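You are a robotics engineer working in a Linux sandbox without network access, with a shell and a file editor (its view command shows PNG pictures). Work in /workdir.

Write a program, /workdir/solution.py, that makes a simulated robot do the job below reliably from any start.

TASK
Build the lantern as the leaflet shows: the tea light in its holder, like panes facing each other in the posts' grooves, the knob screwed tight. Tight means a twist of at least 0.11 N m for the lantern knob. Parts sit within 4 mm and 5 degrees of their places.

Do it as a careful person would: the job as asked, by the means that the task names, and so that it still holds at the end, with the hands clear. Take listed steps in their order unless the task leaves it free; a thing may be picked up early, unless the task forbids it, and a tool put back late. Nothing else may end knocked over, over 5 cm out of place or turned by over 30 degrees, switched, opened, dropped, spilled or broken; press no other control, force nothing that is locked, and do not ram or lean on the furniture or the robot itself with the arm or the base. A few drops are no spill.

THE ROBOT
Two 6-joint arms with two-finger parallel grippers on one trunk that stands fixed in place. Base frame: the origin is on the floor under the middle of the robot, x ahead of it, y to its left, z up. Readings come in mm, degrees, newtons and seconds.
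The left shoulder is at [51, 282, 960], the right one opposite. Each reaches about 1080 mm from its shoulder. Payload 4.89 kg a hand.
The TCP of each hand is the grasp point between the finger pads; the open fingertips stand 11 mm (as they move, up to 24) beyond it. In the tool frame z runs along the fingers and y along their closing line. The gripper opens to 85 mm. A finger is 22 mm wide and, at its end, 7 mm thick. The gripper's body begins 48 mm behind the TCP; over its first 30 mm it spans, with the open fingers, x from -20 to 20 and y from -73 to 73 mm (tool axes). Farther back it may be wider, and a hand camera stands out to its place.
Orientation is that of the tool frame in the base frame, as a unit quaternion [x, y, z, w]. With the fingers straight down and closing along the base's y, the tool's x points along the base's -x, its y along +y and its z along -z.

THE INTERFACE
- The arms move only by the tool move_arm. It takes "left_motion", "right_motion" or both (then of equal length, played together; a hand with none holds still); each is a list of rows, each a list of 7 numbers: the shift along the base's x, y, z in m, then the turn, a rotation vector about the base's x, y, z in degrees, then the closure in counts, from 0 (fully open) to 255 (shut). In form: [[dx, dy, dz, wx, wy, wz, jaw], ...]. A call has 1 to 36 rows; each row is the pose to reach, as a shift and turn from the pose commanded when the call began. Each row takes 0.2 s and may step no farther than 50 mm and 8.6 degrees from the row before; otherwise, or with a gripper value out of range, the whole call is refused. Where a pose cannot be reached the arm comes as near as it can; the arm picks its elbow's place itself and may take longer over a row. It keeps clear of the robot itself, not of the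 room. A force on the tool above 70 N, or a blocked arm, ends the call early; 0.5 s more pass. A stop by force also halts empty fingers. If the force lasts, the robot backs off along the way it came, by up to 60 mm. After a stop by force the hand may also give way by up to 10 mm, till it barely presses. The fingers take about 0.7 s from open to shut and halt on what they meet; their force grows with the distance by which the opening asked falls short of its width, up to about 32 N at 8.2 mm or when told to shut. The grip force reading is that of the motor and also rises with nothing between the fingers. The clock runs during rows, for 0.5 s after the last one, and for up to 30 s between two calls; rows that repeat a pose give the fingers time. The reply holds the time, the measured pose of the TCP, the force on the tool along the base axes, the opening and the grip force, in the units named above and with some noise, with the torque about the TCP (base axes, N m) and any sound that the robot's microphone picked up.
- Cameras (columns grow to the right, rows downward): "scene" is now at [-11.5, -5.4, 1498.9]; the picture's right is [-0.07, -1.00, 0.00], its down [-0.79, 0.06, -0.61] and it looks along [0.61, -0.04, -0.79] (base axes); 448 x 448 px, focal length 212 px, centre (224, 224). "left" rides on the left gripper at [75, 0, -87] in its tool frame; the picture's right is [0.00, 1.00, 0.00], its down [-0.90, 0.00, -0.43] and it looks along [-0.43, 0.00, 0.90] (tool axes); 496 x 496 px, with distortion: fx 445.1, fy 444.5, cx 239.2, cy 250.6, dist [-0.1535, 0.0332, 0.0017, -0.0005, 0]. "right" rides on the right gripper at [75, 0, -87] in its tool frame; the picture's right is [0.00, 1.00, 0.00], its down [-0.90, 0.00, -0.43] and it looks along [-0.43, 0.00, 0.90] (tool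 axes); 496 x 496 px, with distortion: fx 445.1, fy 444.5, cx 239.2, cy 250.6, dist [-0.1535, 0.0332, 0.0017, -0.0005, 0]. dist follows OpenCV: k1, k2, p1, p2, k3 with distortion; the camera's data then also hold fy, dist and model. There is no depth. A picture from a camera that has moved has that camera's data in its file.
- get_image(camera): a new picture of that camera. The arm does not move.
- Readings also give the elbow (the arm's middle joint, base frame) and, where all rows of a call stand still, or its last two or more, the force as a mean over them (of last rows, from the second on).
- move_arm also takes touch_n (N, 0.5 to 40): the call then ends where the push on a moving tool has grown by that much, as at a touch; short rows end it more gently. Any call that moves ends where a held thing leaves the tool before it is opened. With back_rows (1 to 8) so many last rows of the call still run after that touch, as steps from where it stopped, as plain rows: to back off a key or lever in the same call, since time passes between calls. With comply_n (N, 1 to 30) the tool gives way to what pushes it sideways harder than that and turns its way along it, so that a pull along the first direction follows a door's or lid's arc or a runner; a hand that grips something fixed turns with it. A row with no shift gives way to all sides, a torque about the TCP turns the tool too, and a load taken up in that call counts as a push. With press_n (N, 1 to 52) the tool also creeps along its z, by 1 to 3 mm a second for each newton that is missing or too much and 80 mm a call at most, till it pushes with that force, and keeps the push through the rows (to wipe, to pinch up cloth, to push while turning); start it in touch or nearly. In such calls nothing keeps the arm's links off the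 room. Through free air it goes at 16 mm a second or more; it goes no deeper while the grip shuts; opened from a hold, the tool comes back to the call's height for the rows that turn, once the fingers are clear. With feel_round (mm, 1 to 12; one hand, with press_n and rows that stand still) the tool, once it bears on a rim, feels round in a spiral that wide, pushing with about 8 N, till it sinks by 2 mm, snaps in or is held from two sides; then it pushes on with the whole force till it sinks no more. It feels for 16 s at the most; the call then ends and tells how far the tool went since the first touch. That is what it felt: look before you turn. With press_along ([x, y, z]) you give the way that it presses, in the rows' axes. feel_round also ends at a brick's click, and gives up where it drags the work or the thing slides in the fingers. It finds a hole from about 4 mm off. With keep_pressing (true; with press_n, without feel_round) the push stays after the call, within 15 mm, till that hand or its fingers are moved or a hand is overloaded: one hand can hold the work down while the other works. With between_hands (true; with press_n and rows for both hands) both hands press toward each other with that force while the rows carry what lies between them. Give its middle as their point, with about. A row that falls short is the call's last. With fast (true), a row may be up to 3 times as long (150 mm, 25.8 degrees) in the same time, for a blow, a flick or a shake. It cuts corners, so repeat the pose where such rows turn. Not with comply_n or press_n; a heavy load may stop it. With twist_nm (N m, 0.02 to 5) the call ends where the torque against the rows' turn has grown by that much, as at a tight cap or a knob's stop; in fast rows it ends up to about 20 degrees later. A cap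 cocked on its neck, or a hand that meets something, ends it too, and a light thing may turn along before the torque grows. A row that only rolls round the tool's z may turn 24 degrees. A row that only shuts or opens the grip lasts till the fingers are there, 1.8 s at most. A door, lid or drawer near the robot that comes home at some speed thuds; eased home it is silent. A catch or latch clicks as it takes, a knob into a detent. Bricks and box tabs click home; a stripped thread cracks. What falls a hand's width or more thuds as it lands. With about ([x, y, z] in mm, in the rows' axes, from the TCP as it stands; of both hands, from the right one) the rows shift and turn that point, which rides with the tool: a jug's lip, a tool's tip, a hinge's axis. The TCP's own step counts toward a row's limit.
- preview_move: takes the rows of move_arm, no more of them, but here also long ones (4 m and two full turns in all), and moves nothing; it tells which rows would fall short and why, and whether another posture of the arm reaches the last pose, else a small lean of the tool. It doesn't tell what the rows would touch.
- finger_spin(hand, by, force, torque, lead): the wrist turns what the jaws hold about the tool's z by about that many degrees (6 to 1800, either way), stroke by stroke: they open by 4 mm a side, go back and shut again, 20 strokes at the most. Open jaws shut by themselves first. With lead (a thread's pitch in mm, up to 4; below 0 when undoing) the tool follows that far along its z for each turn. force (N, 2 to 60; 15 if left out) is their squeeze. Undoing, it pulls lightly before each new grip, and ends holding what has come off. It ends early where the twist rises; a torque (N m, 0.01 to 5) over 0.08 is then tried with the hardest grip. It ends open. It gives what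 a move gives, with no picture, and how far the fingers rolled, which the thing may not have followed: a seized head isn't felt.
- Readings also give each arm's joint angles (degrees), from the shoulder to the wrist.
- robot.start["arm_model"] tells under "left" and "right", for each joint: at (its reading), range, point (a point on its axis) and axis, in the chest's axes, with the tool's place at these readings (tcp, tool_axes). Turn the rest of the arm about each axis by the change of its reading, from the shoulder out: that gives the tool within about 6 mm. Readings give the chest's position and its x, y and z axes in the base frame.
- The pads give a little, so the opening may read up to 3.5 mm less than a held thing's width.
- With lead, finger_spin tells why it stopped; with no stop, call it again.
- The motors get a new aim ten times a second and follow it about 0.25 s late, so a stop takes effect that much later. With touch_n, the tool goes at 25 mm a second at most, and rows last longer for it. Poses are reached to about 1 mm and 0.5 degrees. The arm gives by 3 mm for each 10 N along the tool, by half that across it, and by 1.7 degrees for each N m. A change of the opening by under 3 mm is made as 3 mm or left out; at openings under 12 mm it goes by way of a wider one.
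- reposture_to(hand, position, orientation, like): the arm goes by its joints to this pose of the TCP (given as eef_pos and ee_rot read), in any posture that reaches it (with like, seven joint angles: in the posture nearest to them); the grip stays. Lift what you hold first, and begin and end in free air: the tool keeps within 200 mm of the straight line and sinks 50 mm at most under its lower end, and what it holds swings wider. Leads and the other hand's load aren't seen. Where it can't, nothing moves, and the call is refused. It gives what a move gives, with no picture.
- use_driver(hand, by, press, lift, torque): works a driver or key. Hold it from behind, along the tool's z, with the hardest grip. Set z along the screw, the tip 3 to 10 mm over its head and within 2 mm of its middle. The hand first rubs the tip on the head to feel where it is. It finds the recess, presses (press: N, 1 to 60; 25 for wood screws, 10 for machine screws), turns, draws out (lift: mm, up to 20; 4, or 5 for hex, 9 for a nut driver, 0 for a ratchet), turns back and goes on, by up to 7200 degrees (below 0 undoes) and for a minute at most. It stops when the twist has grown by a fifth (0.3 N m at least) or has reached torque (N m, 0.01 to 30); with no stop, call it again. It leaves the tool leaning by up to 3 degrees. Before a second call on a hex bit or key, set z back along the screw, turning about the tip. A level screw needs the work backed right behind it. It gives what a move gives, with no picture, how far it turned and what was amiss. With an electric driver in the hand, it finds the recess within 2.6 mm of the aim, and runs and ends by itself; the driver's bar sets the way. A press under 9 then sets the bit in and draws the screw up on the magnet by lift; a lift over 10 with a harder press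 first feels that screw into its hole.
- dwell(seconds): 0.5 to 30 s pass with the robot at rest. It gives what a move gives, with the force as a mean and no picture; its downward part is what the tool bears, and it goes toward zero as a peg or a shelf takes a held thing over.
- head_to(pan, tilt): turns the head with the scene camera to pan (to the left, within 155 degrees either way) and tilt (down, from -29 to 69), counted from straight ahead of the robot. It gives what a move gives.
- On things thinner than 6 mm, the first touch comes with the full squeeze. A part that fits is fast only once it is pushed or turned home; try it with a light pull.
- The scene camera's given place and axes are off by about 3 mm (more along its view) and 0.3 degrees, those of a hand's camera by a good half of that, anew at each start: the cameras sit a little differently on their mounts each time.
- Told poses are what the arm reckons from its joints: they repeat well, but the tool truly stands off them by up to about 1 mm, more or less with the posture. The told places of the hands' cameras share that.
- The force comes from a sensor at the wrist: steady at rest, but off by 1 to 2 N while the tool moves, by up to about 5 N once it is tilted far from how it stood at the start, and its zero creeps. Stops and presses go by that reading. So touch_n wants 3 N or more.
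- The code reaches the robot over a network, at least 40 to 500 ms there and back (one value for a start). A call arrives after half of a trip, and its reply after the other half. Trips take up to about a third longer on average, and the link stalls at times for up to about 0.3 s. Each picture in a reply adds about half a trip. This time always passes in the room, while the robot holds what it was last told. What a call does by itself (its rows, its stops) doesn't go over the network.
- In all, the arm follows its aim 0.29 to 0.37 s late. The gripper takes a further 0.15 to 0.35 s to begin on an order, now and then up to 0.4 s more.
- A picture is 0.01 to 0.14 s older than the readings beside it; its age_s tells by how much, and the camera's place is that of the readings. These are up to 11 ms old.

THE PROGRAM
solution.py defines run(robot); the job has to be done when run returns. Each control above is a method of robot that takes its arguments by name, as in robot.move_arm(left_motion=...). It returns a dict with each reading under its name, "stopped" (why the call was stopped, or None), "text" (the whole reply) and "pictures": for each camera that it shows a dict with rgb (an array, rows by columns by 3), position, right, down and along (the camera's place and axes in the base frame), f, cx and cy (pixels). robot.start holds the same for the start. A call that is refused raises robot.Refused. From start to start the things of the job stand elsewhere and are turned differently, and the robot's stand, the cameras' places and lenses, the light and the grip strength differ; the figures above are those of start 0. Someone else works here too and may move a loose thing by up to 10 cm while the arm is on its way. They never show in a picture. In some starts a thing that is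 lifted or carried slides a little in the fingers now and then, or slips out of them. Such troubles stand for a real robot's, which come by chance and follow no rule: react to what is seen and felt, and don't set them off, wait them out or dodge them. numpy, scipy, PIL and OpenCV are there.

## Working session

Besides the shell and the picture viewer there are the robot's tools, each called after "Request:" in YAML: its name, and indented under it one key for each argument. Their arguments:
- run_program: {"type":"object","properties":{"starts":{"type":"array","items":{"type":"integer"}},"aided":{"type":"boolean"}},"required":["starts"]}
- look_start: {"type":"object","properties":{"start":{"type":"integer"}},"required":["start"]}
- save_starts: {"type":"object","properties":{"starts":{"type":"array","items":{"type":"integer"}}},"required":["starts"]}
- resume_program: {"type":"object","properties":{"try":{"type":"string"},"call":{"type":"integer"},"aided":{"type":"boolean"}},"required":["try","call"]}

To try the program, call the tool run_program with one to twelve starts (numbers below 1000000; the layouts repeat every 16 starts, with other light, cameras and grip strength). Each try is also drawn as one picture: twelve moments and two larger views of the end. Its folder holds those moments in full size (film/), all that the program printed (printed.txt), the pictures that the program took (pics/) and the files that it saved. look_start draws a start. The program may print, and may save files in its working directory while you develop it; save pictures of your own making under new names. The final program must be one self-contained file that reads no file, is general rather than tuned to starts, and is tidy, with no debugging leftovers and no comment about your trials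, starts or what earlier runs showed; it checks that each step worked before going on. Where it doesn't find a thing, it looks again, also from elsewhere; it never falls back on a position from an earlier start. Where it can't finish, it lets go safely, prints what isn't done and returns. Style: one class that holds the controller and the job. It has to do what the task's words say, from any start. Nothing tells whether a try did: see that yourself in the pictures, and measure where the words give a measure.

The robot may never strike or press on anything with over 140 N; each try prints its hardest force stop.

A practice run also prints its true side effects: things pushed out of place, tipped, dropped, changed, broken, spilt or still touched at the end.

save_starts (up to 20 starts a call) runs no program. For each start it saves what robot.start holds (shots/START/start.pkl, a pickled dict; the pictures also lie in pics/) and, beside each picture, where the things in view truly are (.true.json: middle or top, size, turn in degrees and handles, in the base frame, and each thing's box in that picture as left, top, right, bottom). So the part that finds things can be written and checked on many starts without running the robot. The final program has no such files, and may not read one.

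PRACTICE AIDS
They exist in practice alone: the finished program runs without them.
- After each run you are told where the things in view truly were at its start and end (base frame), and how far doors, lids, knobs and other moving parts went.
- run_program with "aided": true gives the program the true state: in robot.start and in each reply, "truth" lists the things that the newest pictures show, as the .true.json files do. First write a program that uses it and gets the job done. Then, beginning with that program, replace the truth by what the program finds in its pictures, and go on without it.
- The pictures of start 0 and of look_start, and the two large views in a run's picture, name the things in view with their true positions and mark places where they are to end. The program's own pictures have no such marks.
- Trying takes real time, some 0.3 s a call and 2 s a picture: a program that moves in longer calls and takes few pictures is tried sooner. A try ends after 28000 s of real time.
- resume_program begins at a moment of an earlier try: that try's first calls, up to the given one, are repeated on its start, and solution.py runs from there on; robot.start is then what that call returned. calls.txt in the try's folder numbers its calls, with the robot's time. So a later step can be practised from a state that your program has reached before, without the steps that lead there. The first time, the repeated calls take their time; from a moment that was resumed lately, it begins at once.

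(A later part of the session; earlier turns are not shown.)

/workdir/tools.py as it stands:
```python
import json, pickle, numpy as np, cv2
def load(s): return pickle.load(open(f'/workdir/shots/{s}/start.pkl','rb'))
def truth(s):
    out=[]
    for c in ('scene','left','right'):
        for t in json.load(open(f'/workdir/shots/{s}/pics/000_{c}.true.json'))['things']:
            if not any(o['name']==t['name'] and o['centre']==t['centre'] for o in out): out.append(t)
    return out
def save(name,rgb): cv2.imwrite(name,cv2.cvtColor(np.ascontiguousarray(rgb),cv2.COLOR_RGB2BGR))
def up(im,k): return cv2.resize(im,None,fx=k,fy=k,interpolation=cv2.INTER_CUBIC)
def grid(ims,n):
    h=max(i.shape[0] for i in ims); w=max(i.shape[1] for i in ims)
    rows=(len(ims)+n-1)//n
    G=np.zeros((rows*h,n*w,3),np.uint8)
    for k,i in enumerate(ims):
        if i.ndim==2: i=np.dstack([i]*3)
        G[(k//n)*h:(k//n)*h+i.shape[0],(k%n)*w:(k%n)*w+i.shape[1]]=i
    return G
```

View /workdir/tmp/a.png

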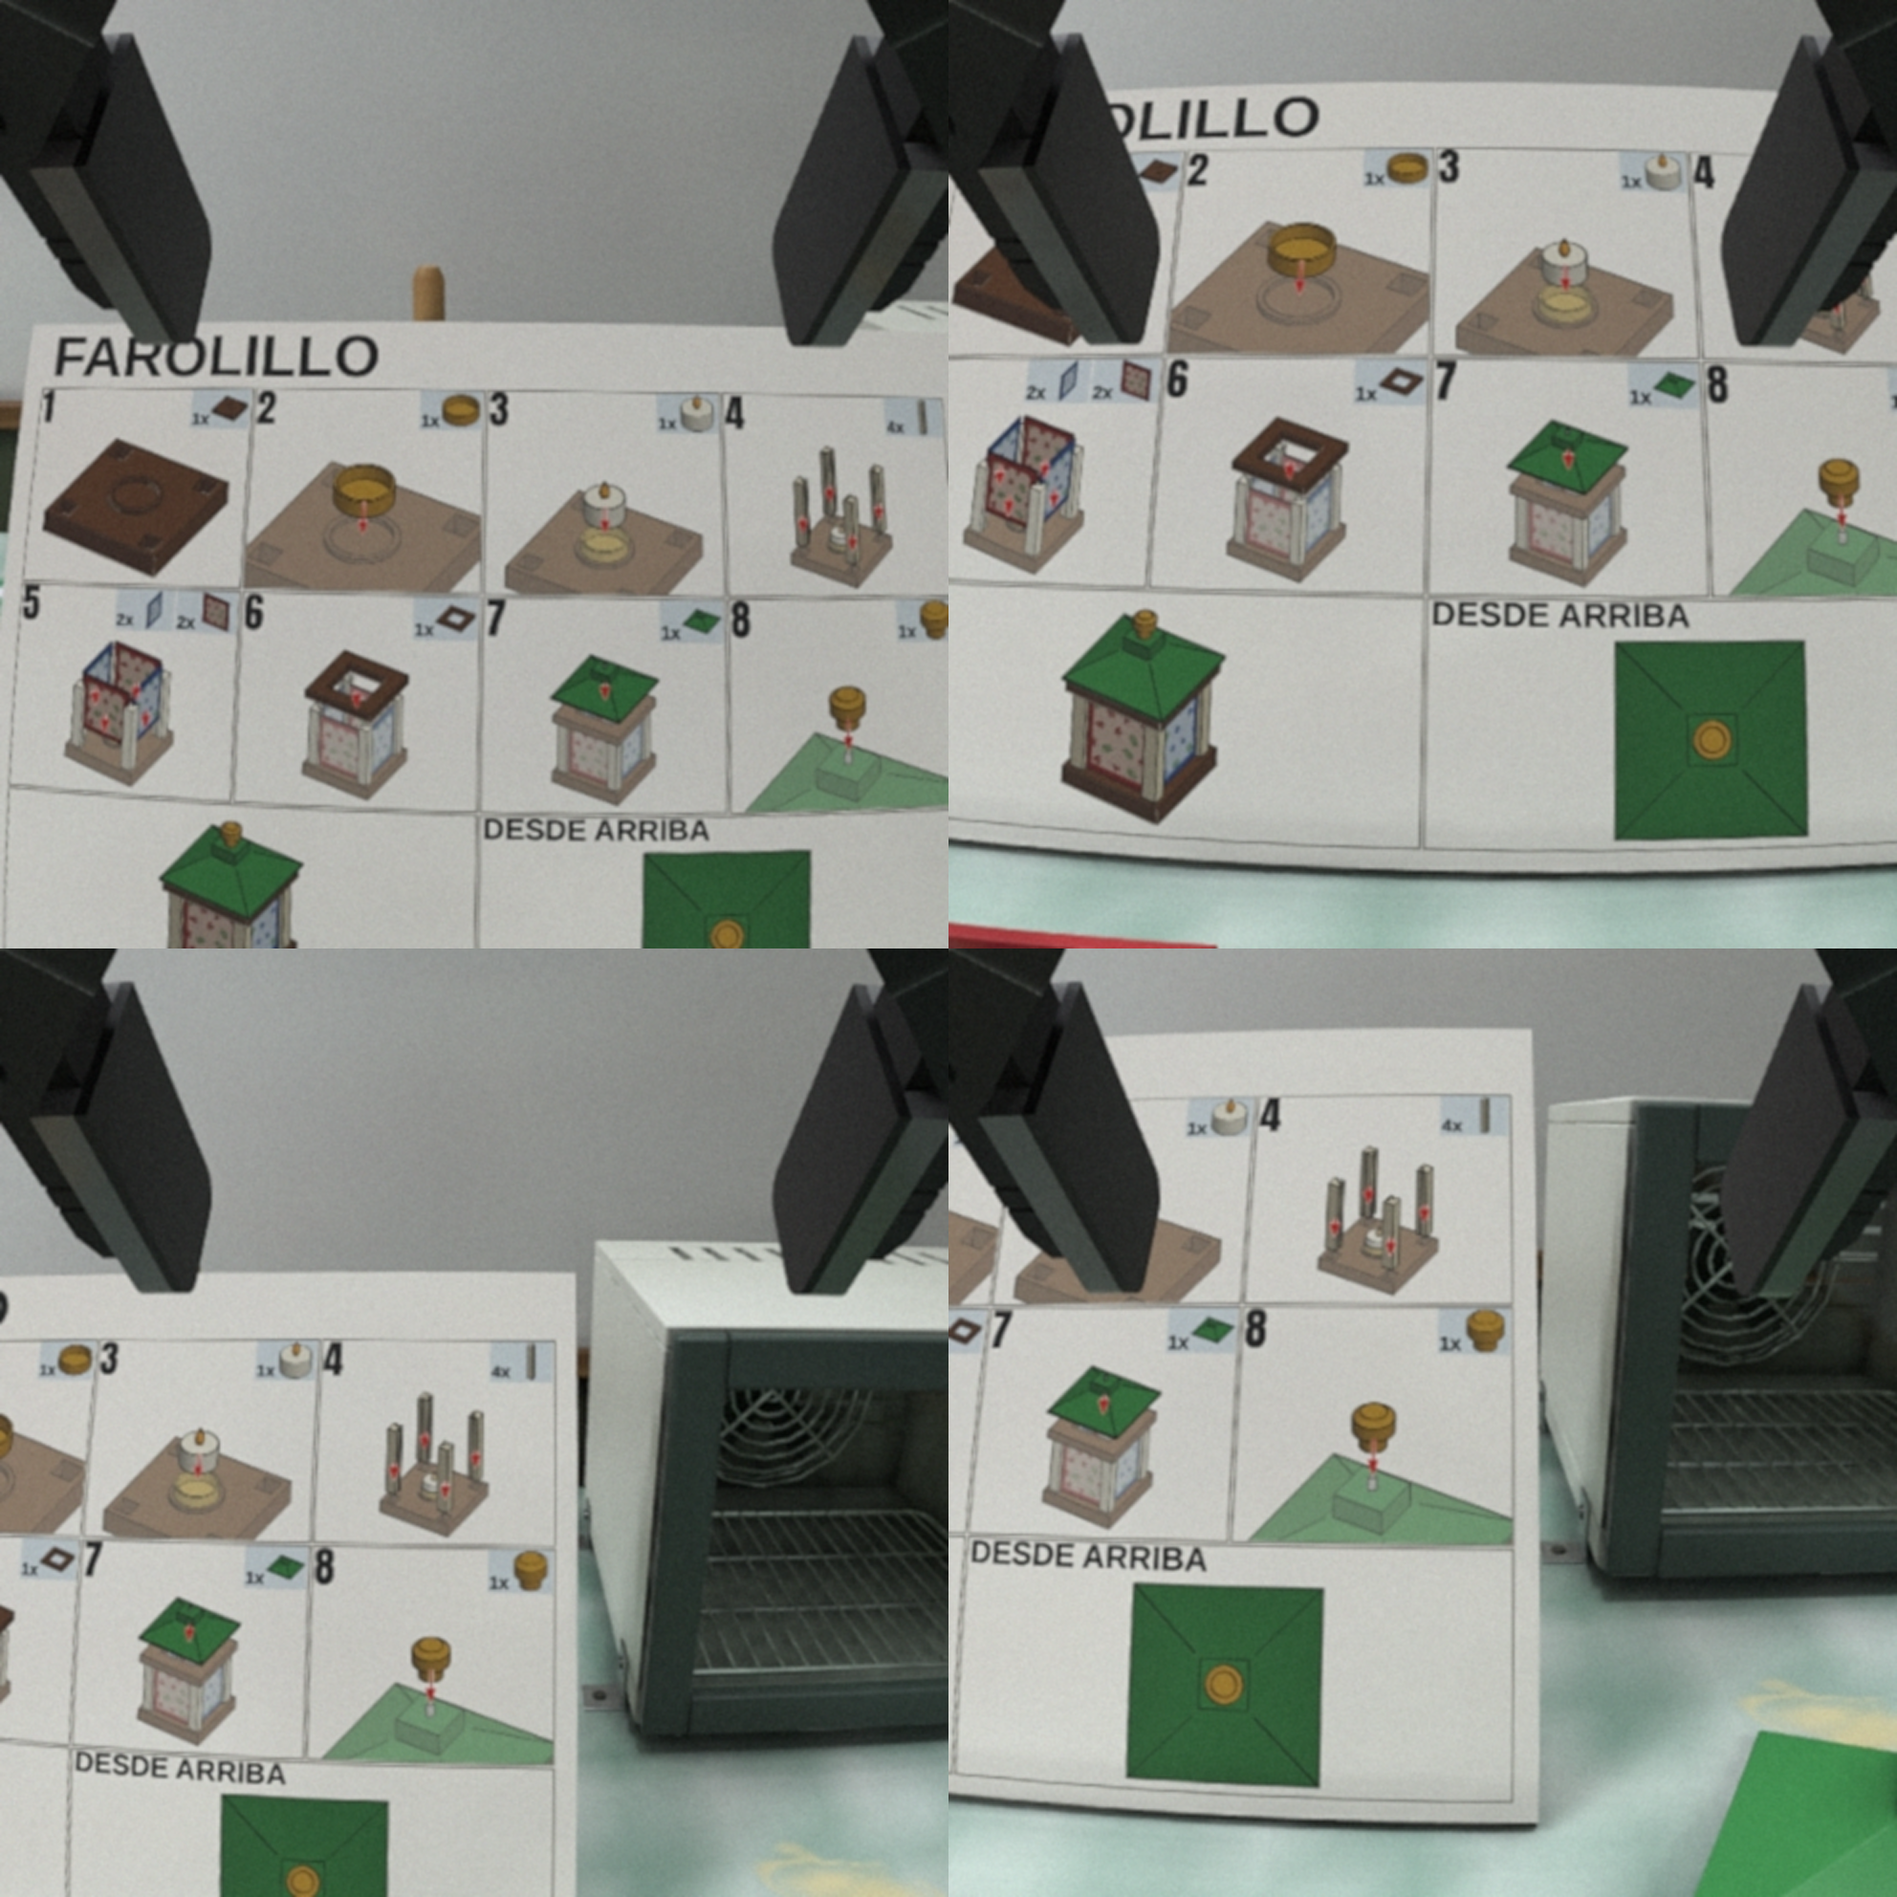

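View /workdir/tmp/b.png

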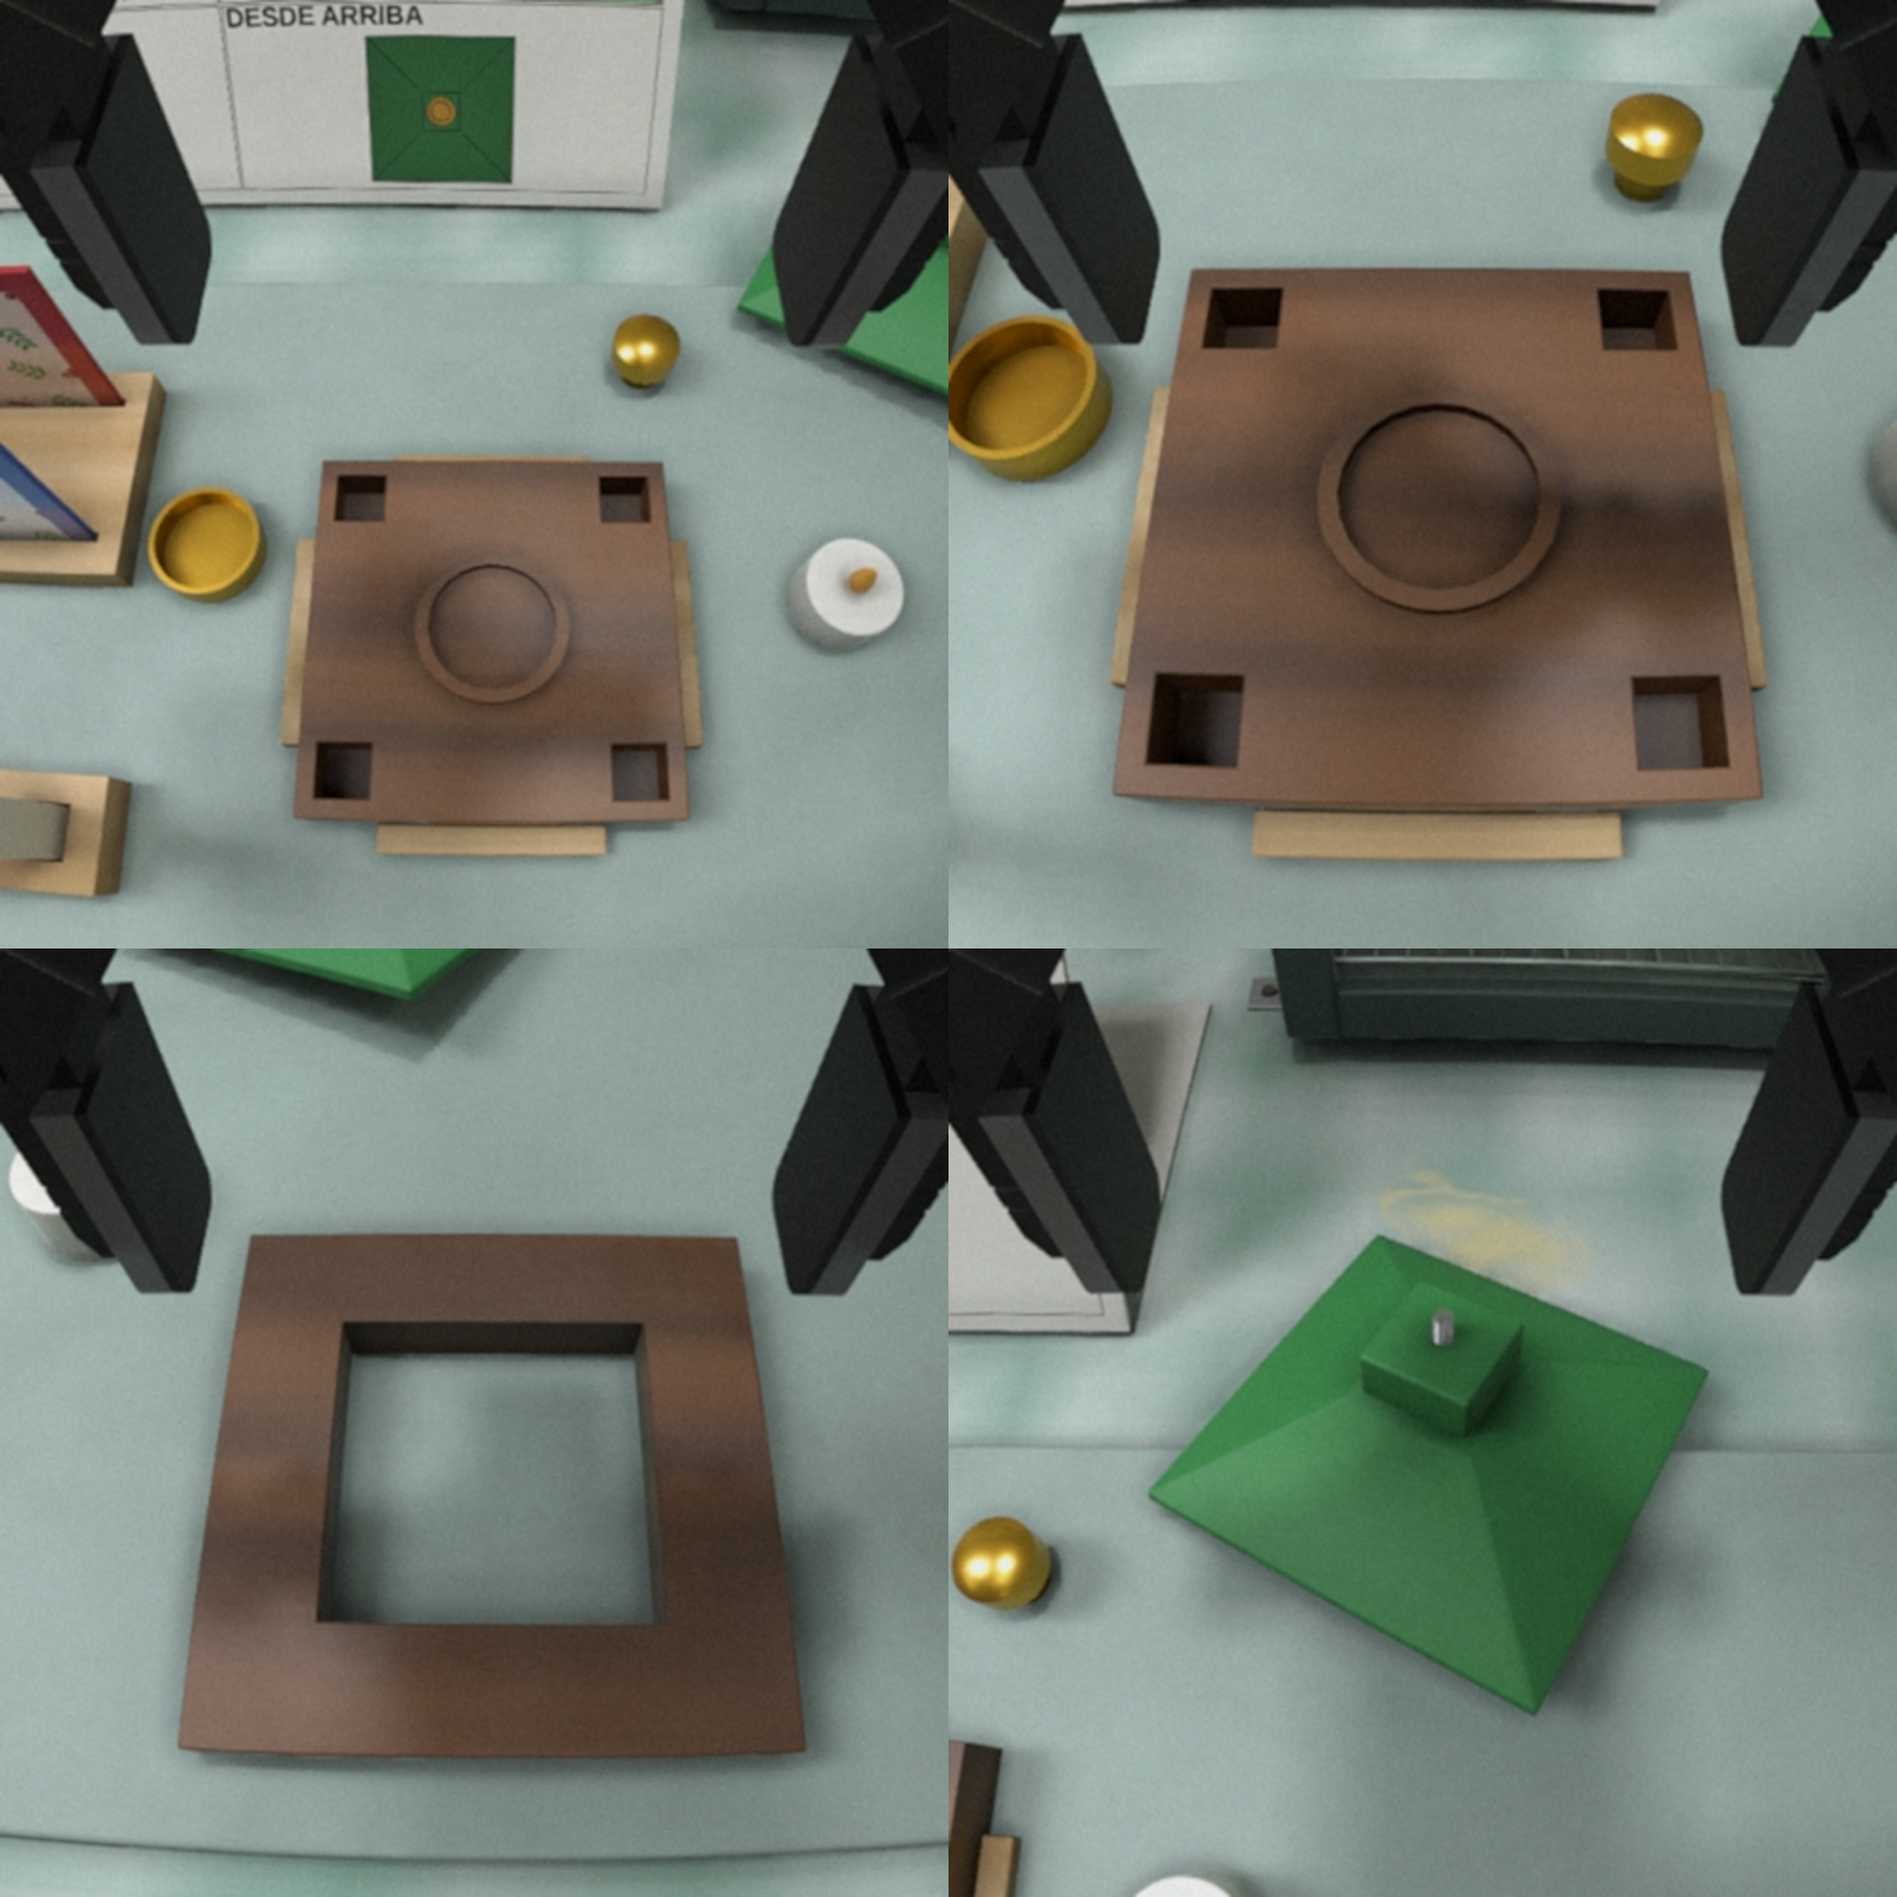

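View /workdir/tmp/c.png

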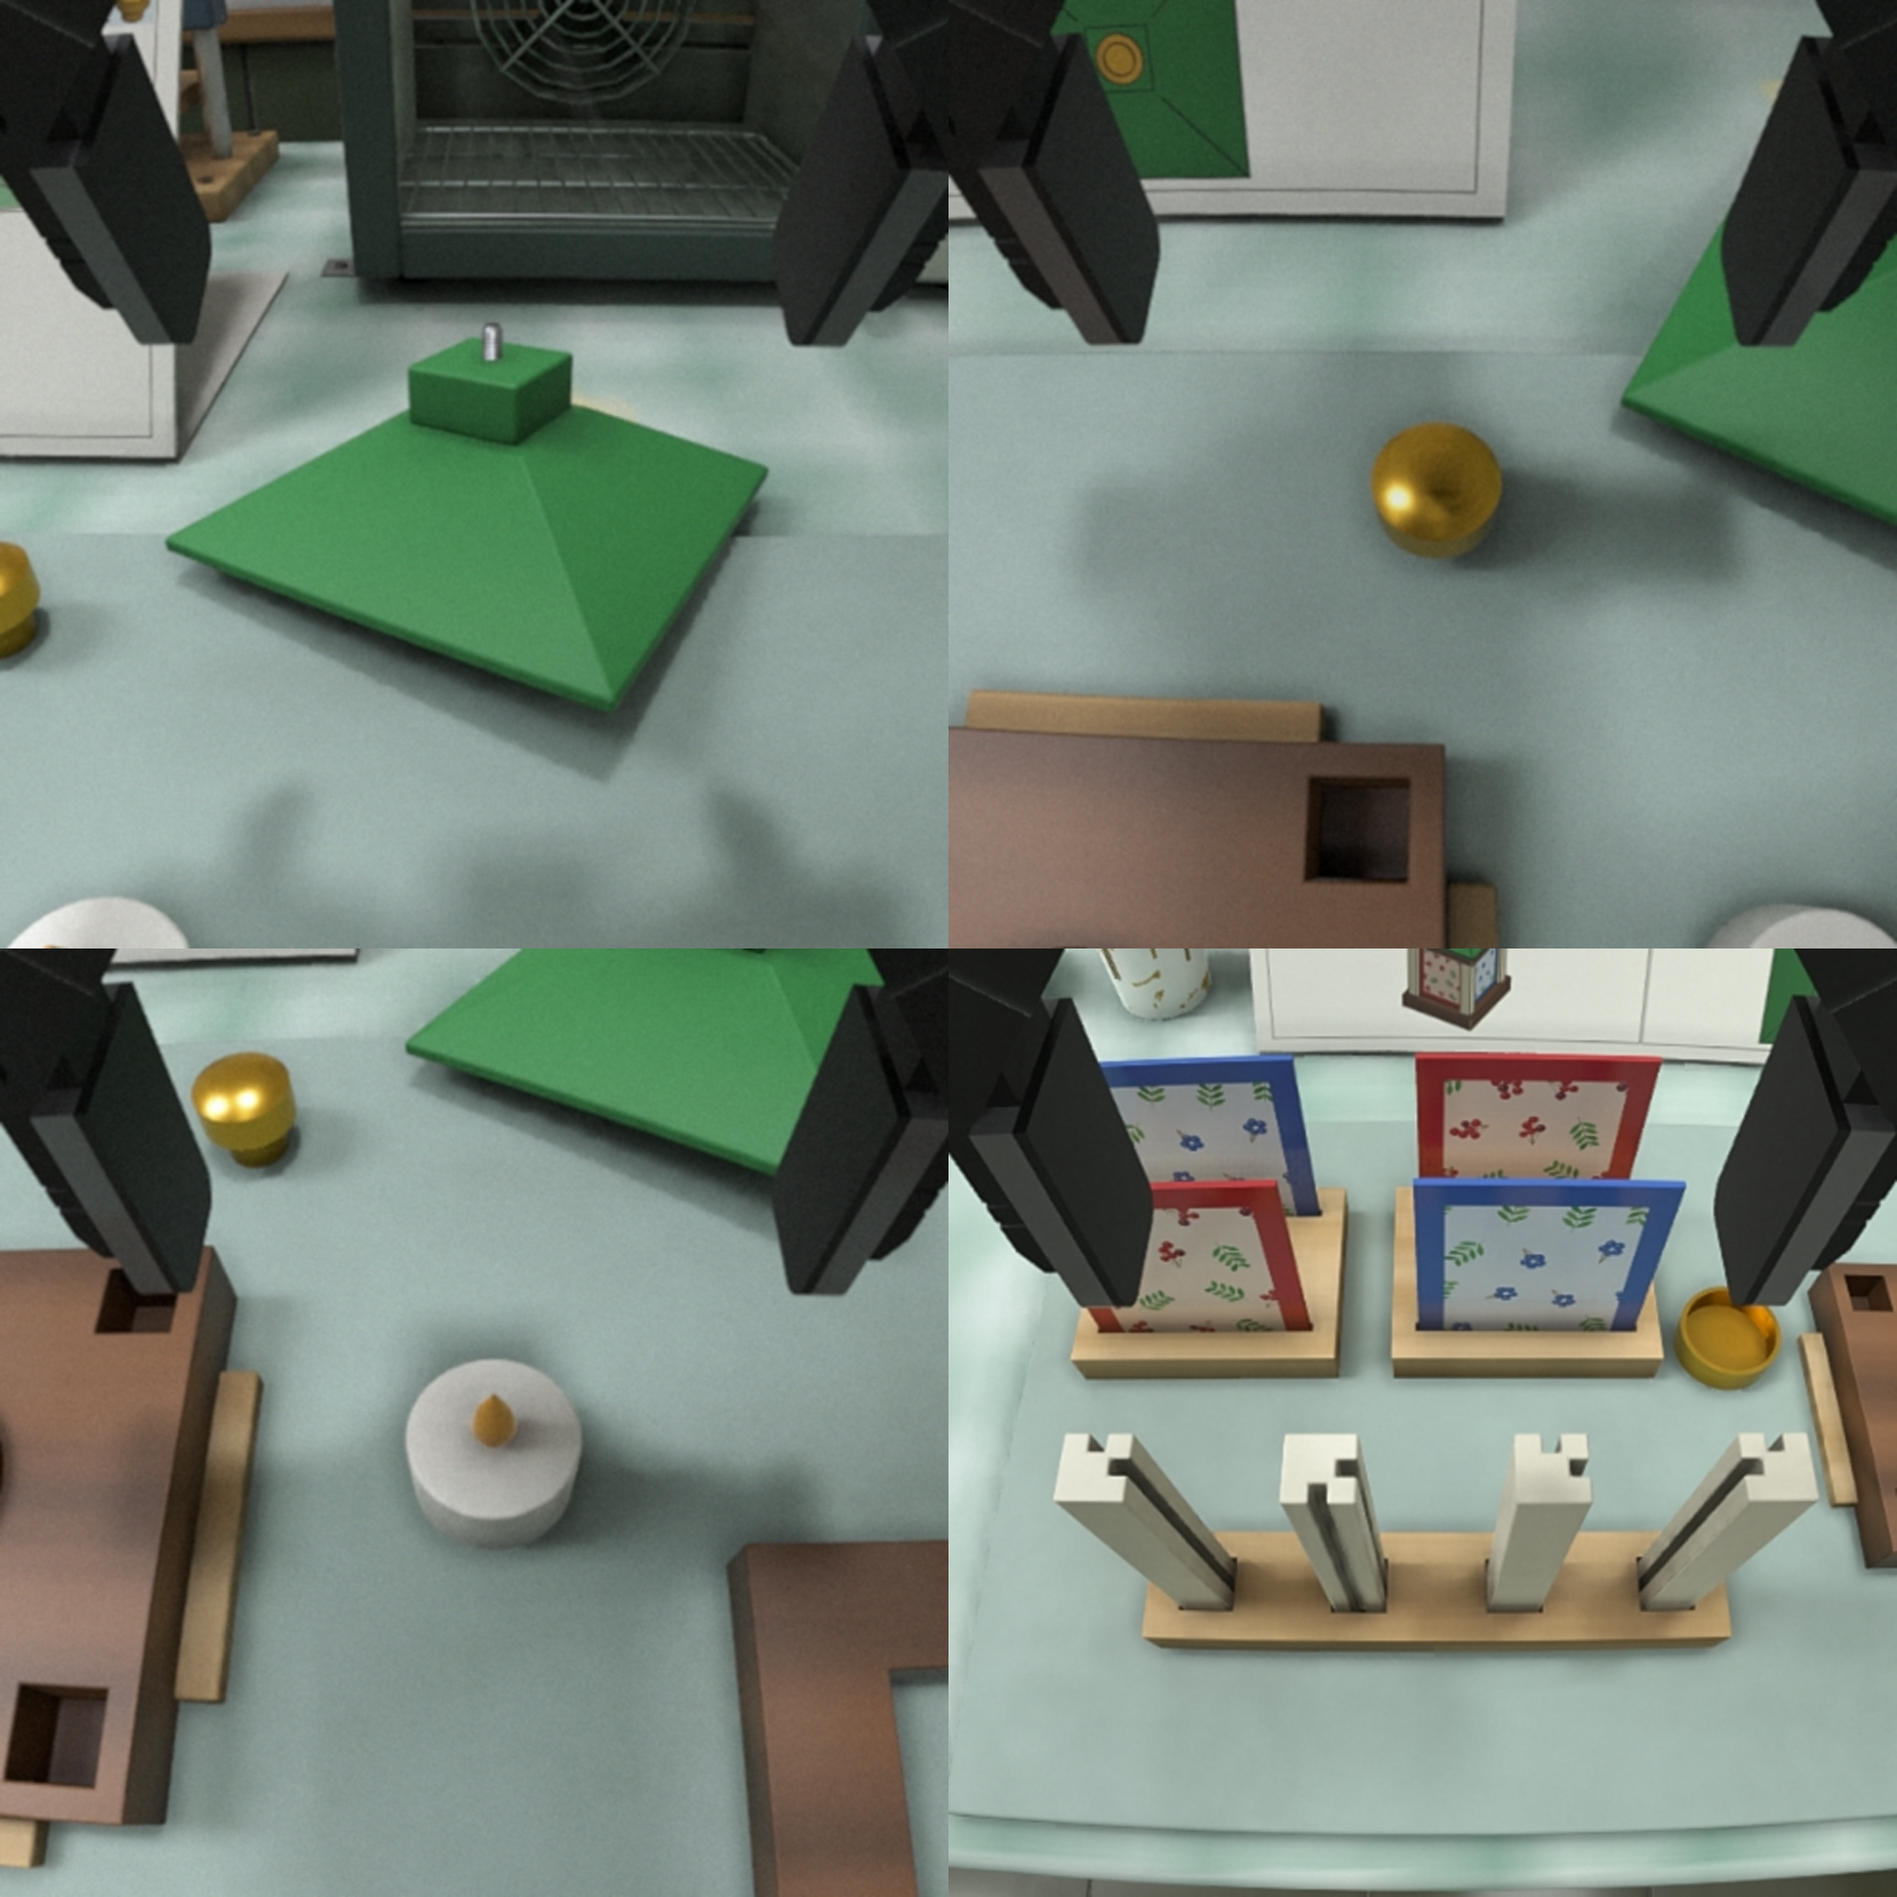

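View /workdir/tmp/d.png

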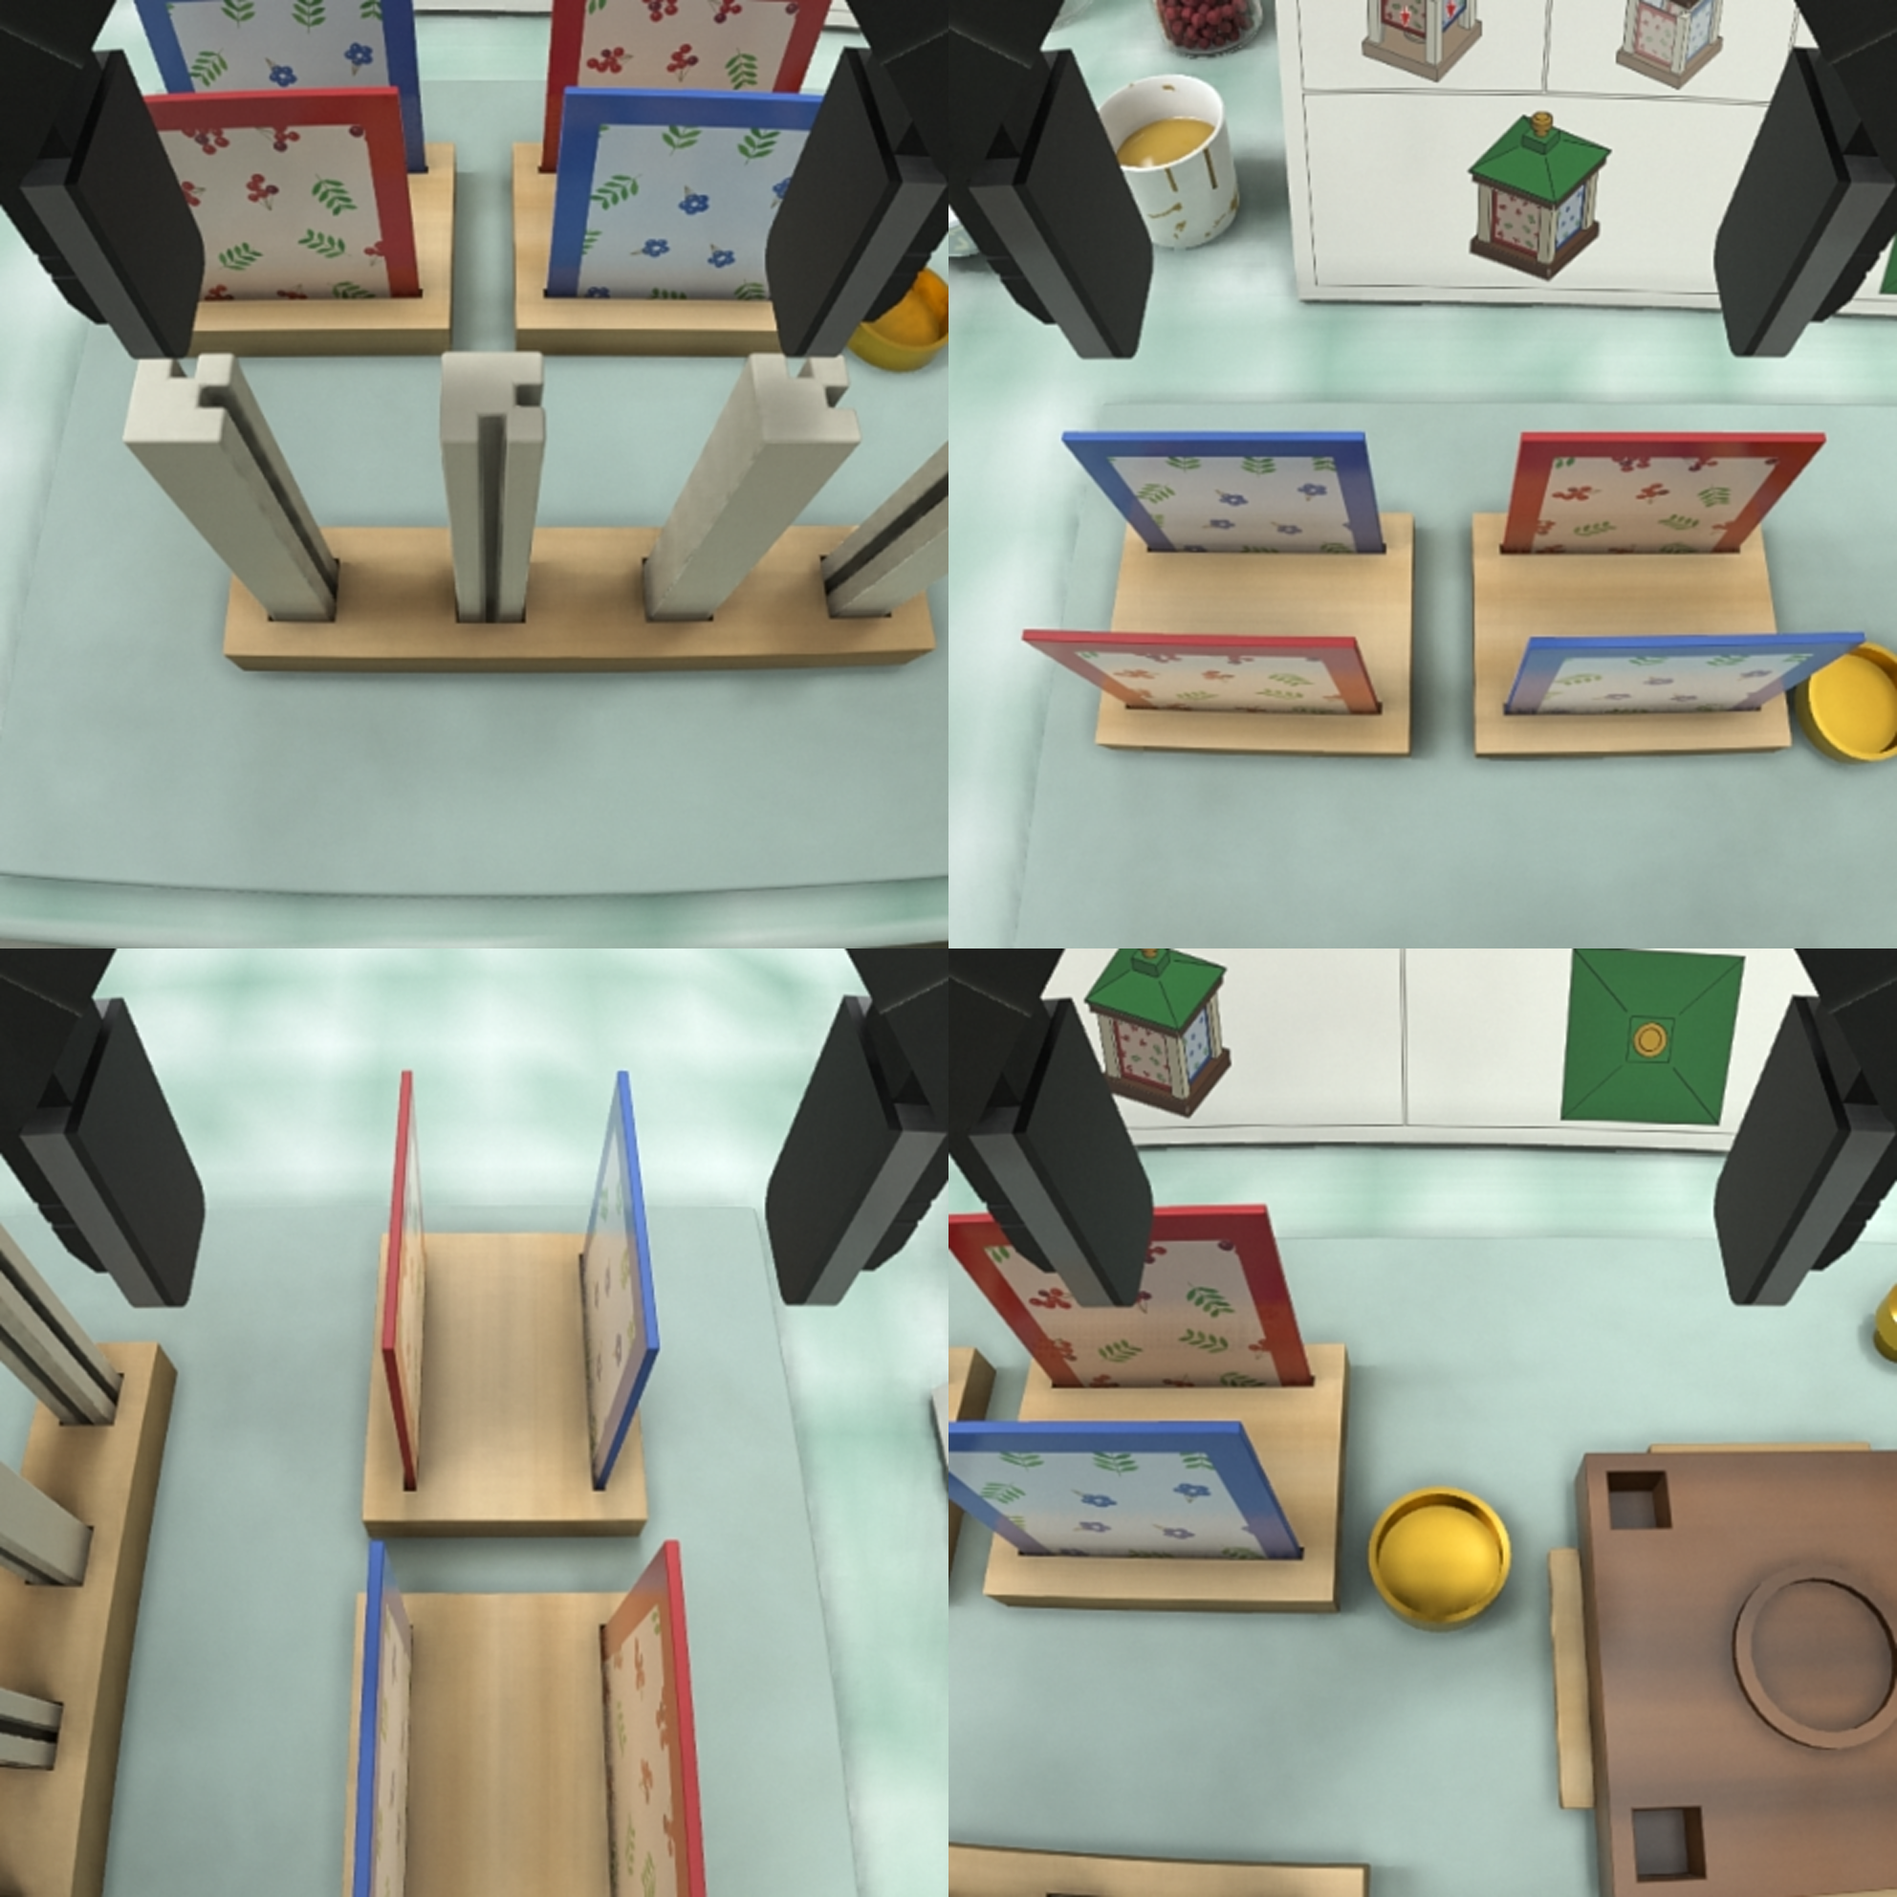

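View /workdir/runs/002_start0/film.png

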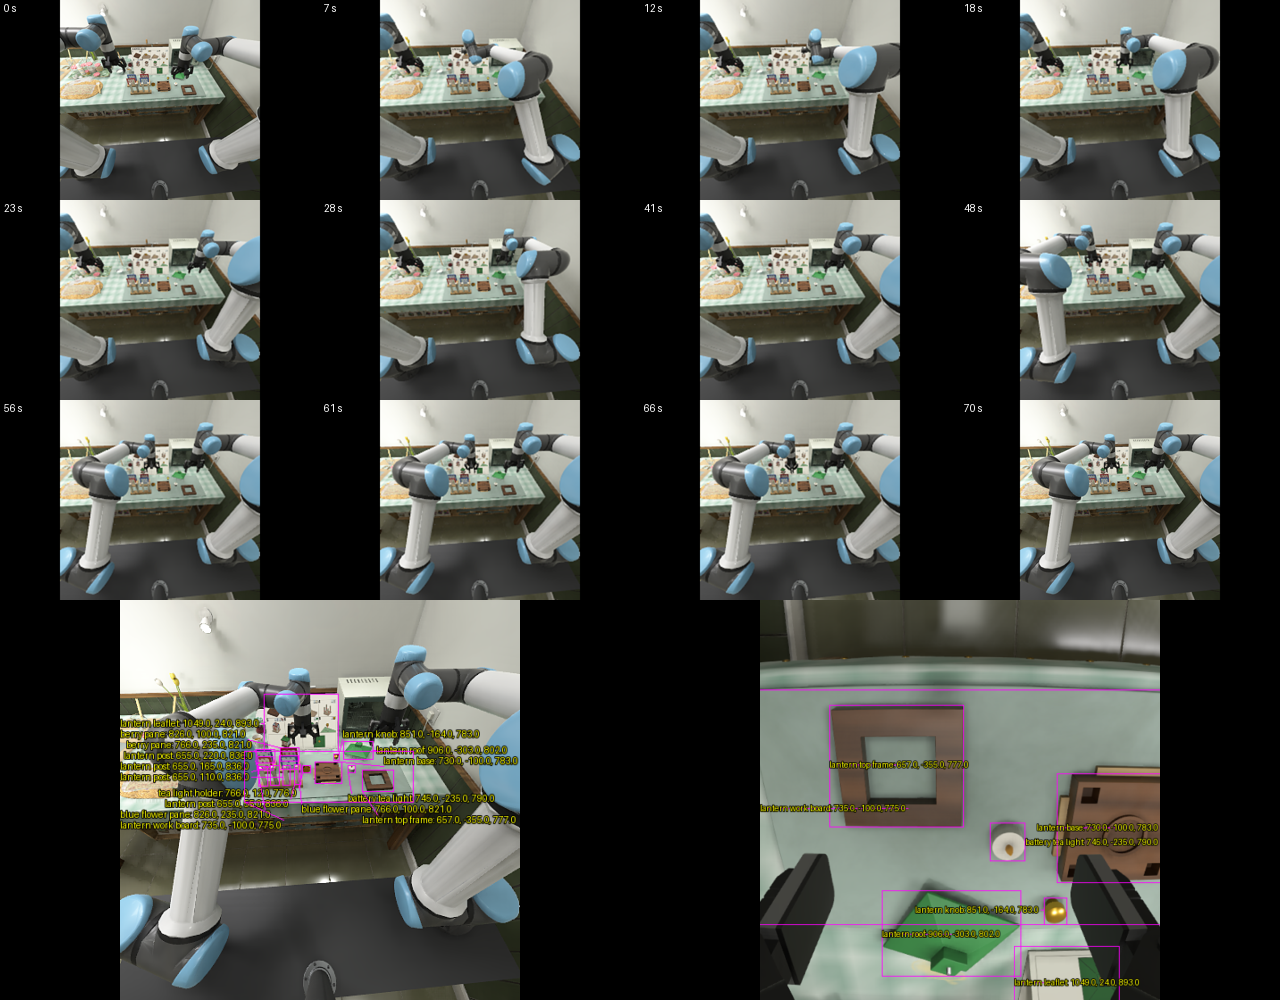

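```bash
cd /workdir; cat >> tools.py <<'EOF'
def cam_axes(p):
    R=np.array([p['right'],p['down'],p['along']],float)
    U,_,V=np.linalg.svd(R); return U@V
def project(p,P):
    P=np.asarray(P,float); c=(P-np.array(p['position']))@cam_axes(p).T
    x=c[...,0]/c[...,2]; y=c[...,1]/c[...,2]
    k=p.get('dist',[0]*5); r2=x*x+y*y; g=1+k[0]*r2+k[1]*r2*r2+k[4]*r2**3
    xd=x*g+2*k[2]*x*y+k[3]*(r2+2*x*x); yd=y*g+k[2]*(r2+2*y*y)+2*k[3]*x*y
    return np.stack([p['f']*xd+p['cx'],p.get('fy',p['f'])*yd+p['cy']],-1)
def ray(p,uv):
    K=np.array([[p['f'],0,p['cx']],[0,p.get('fy',p['f']),p['cy']],[0,0,1.]])
    n=cv2.undistortPointsIter(np.array(uv,float).reshape(-1,1,2),K,np.array(p.get('dist',[0]*5),float),None,None,(3,50,1e-9)).reshape(-1,2)
    d=np.c_[n,np.ones(len(n))]@cam_axes(p); return d/np.linalg.norm(d,axis=1)[:,None]
def onz(p,uv,z):
    d=ray(p,uv); o=np.array(p['position']); return o+d*((z-o[2])/d[:,2])[:,None]
def tri(obs):
    A=np.zeros((3,3)); b=np.zeros(3)
    for p,uv in obs:
        d=ray(p,uv)[0]; M=np.eye(3)-np.outer(d,d); A+=M; b+=M@np.array(p['position'])
    return np.linalg.solve(A,b)
def ortho(p,c,z,half,res,ticks=10):
    n=int(2*half/res); t=(np.arange(n)+.5)*res-half
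    X,Y=np.meshgrid(c[0]-t,c[1]-t,indexing='ij')
    uv=project(p,np.stack([X,Y,np.full_like(X,z)],-1)).astype(np.float32)
    im=cv2.remap(p['rgb'],uv[...,0],uv[...,1],cv2.INTER_CUBIC)
    if ticks:
        for v in np.arange(-(half//ticks)*ticks,half,ticks):
            k=int((v+half)/res)
            for w in np.arange(-(half//ticks)*ticks,half,ticks):
                cv2.circle(im,(k,int((w+half)/res)),1 if (v or w) else 3,(255,255,0),-1)
    return im
def xp(run,n):
    import glob
    return pickle.load(open(glob.glob(f'/workdir/runs/{run}*/x{n:02d}*.pkl')[0],'rb'))
EOF
python3 -c "
from tools import *
P=lambda n:xp('002',n)[0]
k=1932/1984*2
def uv(x,y,ox=0,oy=0): return [495-((x-ox)/k-.25),495-((y-oy)/k-.25)]
H=966
# base socket corners in views 6,7
for a,b in [((343,485),(1233,293)),((393,485),(1306,293)),((660,486),(1700,295)),((320,813),(1167,777)),((378,757),(1267,686)),((681,816),(1761,781)),((623,758),(1662,689)),((300,832),(1133,808)),((702,835),(1795,812)),((329,470),(1214,274)),((675,471),(1720,277))]:
    print(tri([(P(6),uv(*a)),(P(7),uv(*b,H))]).round(1),onz(P(7),uv(*b,H),793).round(1))
print('frame',onz(P(8),[uv(x,y,0,H) for x,y in [(256,1259),(750,1261),(820,1782),(182,1779),(350,1346),(656,1348),(679,1654),(322,1651)]],786).round(1))
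print('roof')
for a,b in [((1170,1522),(169,550)),((1563,1743),(624,714)),((1739,1396),(782,478)),((1470,1337),(501,331)),((1470,1366),(501,364)),((1386,1380),(416,377)),((1492,1430),(525,396)),((1551,1348),(582,360)),((1491,1462),(525,451)),((1386,1412),(418,430))]:
    print(tri([(P(9),uv(*a,H,H)),(P(10),uv(*b))]).round(1))
save('tmp/a.png',grid([ortho(P(7),(730,-100),793,80,.25),ortho(P(14),(655,165),904,16,.05,2)],2))
"
```

```text
[789.7 -41.8 793.4] [[790.1 -41.9 793. ]]
[790.  -60.5 792.7] [[789.8 -60.7 793. ]]
[ 789.3 -160.2  793.3] [[ 789.6 -160.2  793. ]]
[672.1 -42.  794.2] [[672.3 -41.6 793. ]]
[690.7 -60.4 794. ] [[691.2 -60.4 793. ]]
[ 671.3 -158.9  794.5] [[ 671.7 -159.3  793. ]]
[ 690.4 -140.9  793.4] [[ 690.6 -140.8  793. ]]
[665.8 -35.8 794.3] [[666.  -35.4 793. ]]
[ 665.2 -165.9  792.3] [[ 665.4 -165.6  793. ]]
[795.9 -36.  793.4] [[796.3 -36.1 793. ]]
[ 796.  -166.6  792.2] [[ 795.5 -166.2  793. ]]
frame [[ 722.6 -291.   786. ]
 [ 722.2 -421.2  786. ]
 [ 592.4 -420.6  786. ]
 [ 592.8 -290.6  786. ]
 [ 695.4 -318.4  786. ]
 [ 695.  -393.8  786. ]
 [ 619.6 -393.2  786. ]
 [ 620.1 -317.8  786. ]]
roof
[ 876.8 -210.4  786.1]
[ 810.  -329.4  797.1]
[ 927.9 -398.5  775.1]
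[ 913.2 -304.2  835.5]
[ 908.7 -304.2  827.5]
[ 905.4 -280.6  825.2]
[ 888.  -310.2  828.7]
[ 916.3 -327.5  824.8]
[ 885.5 -310.4  813.5]
[ 903.8 -279.9  808.9]
```

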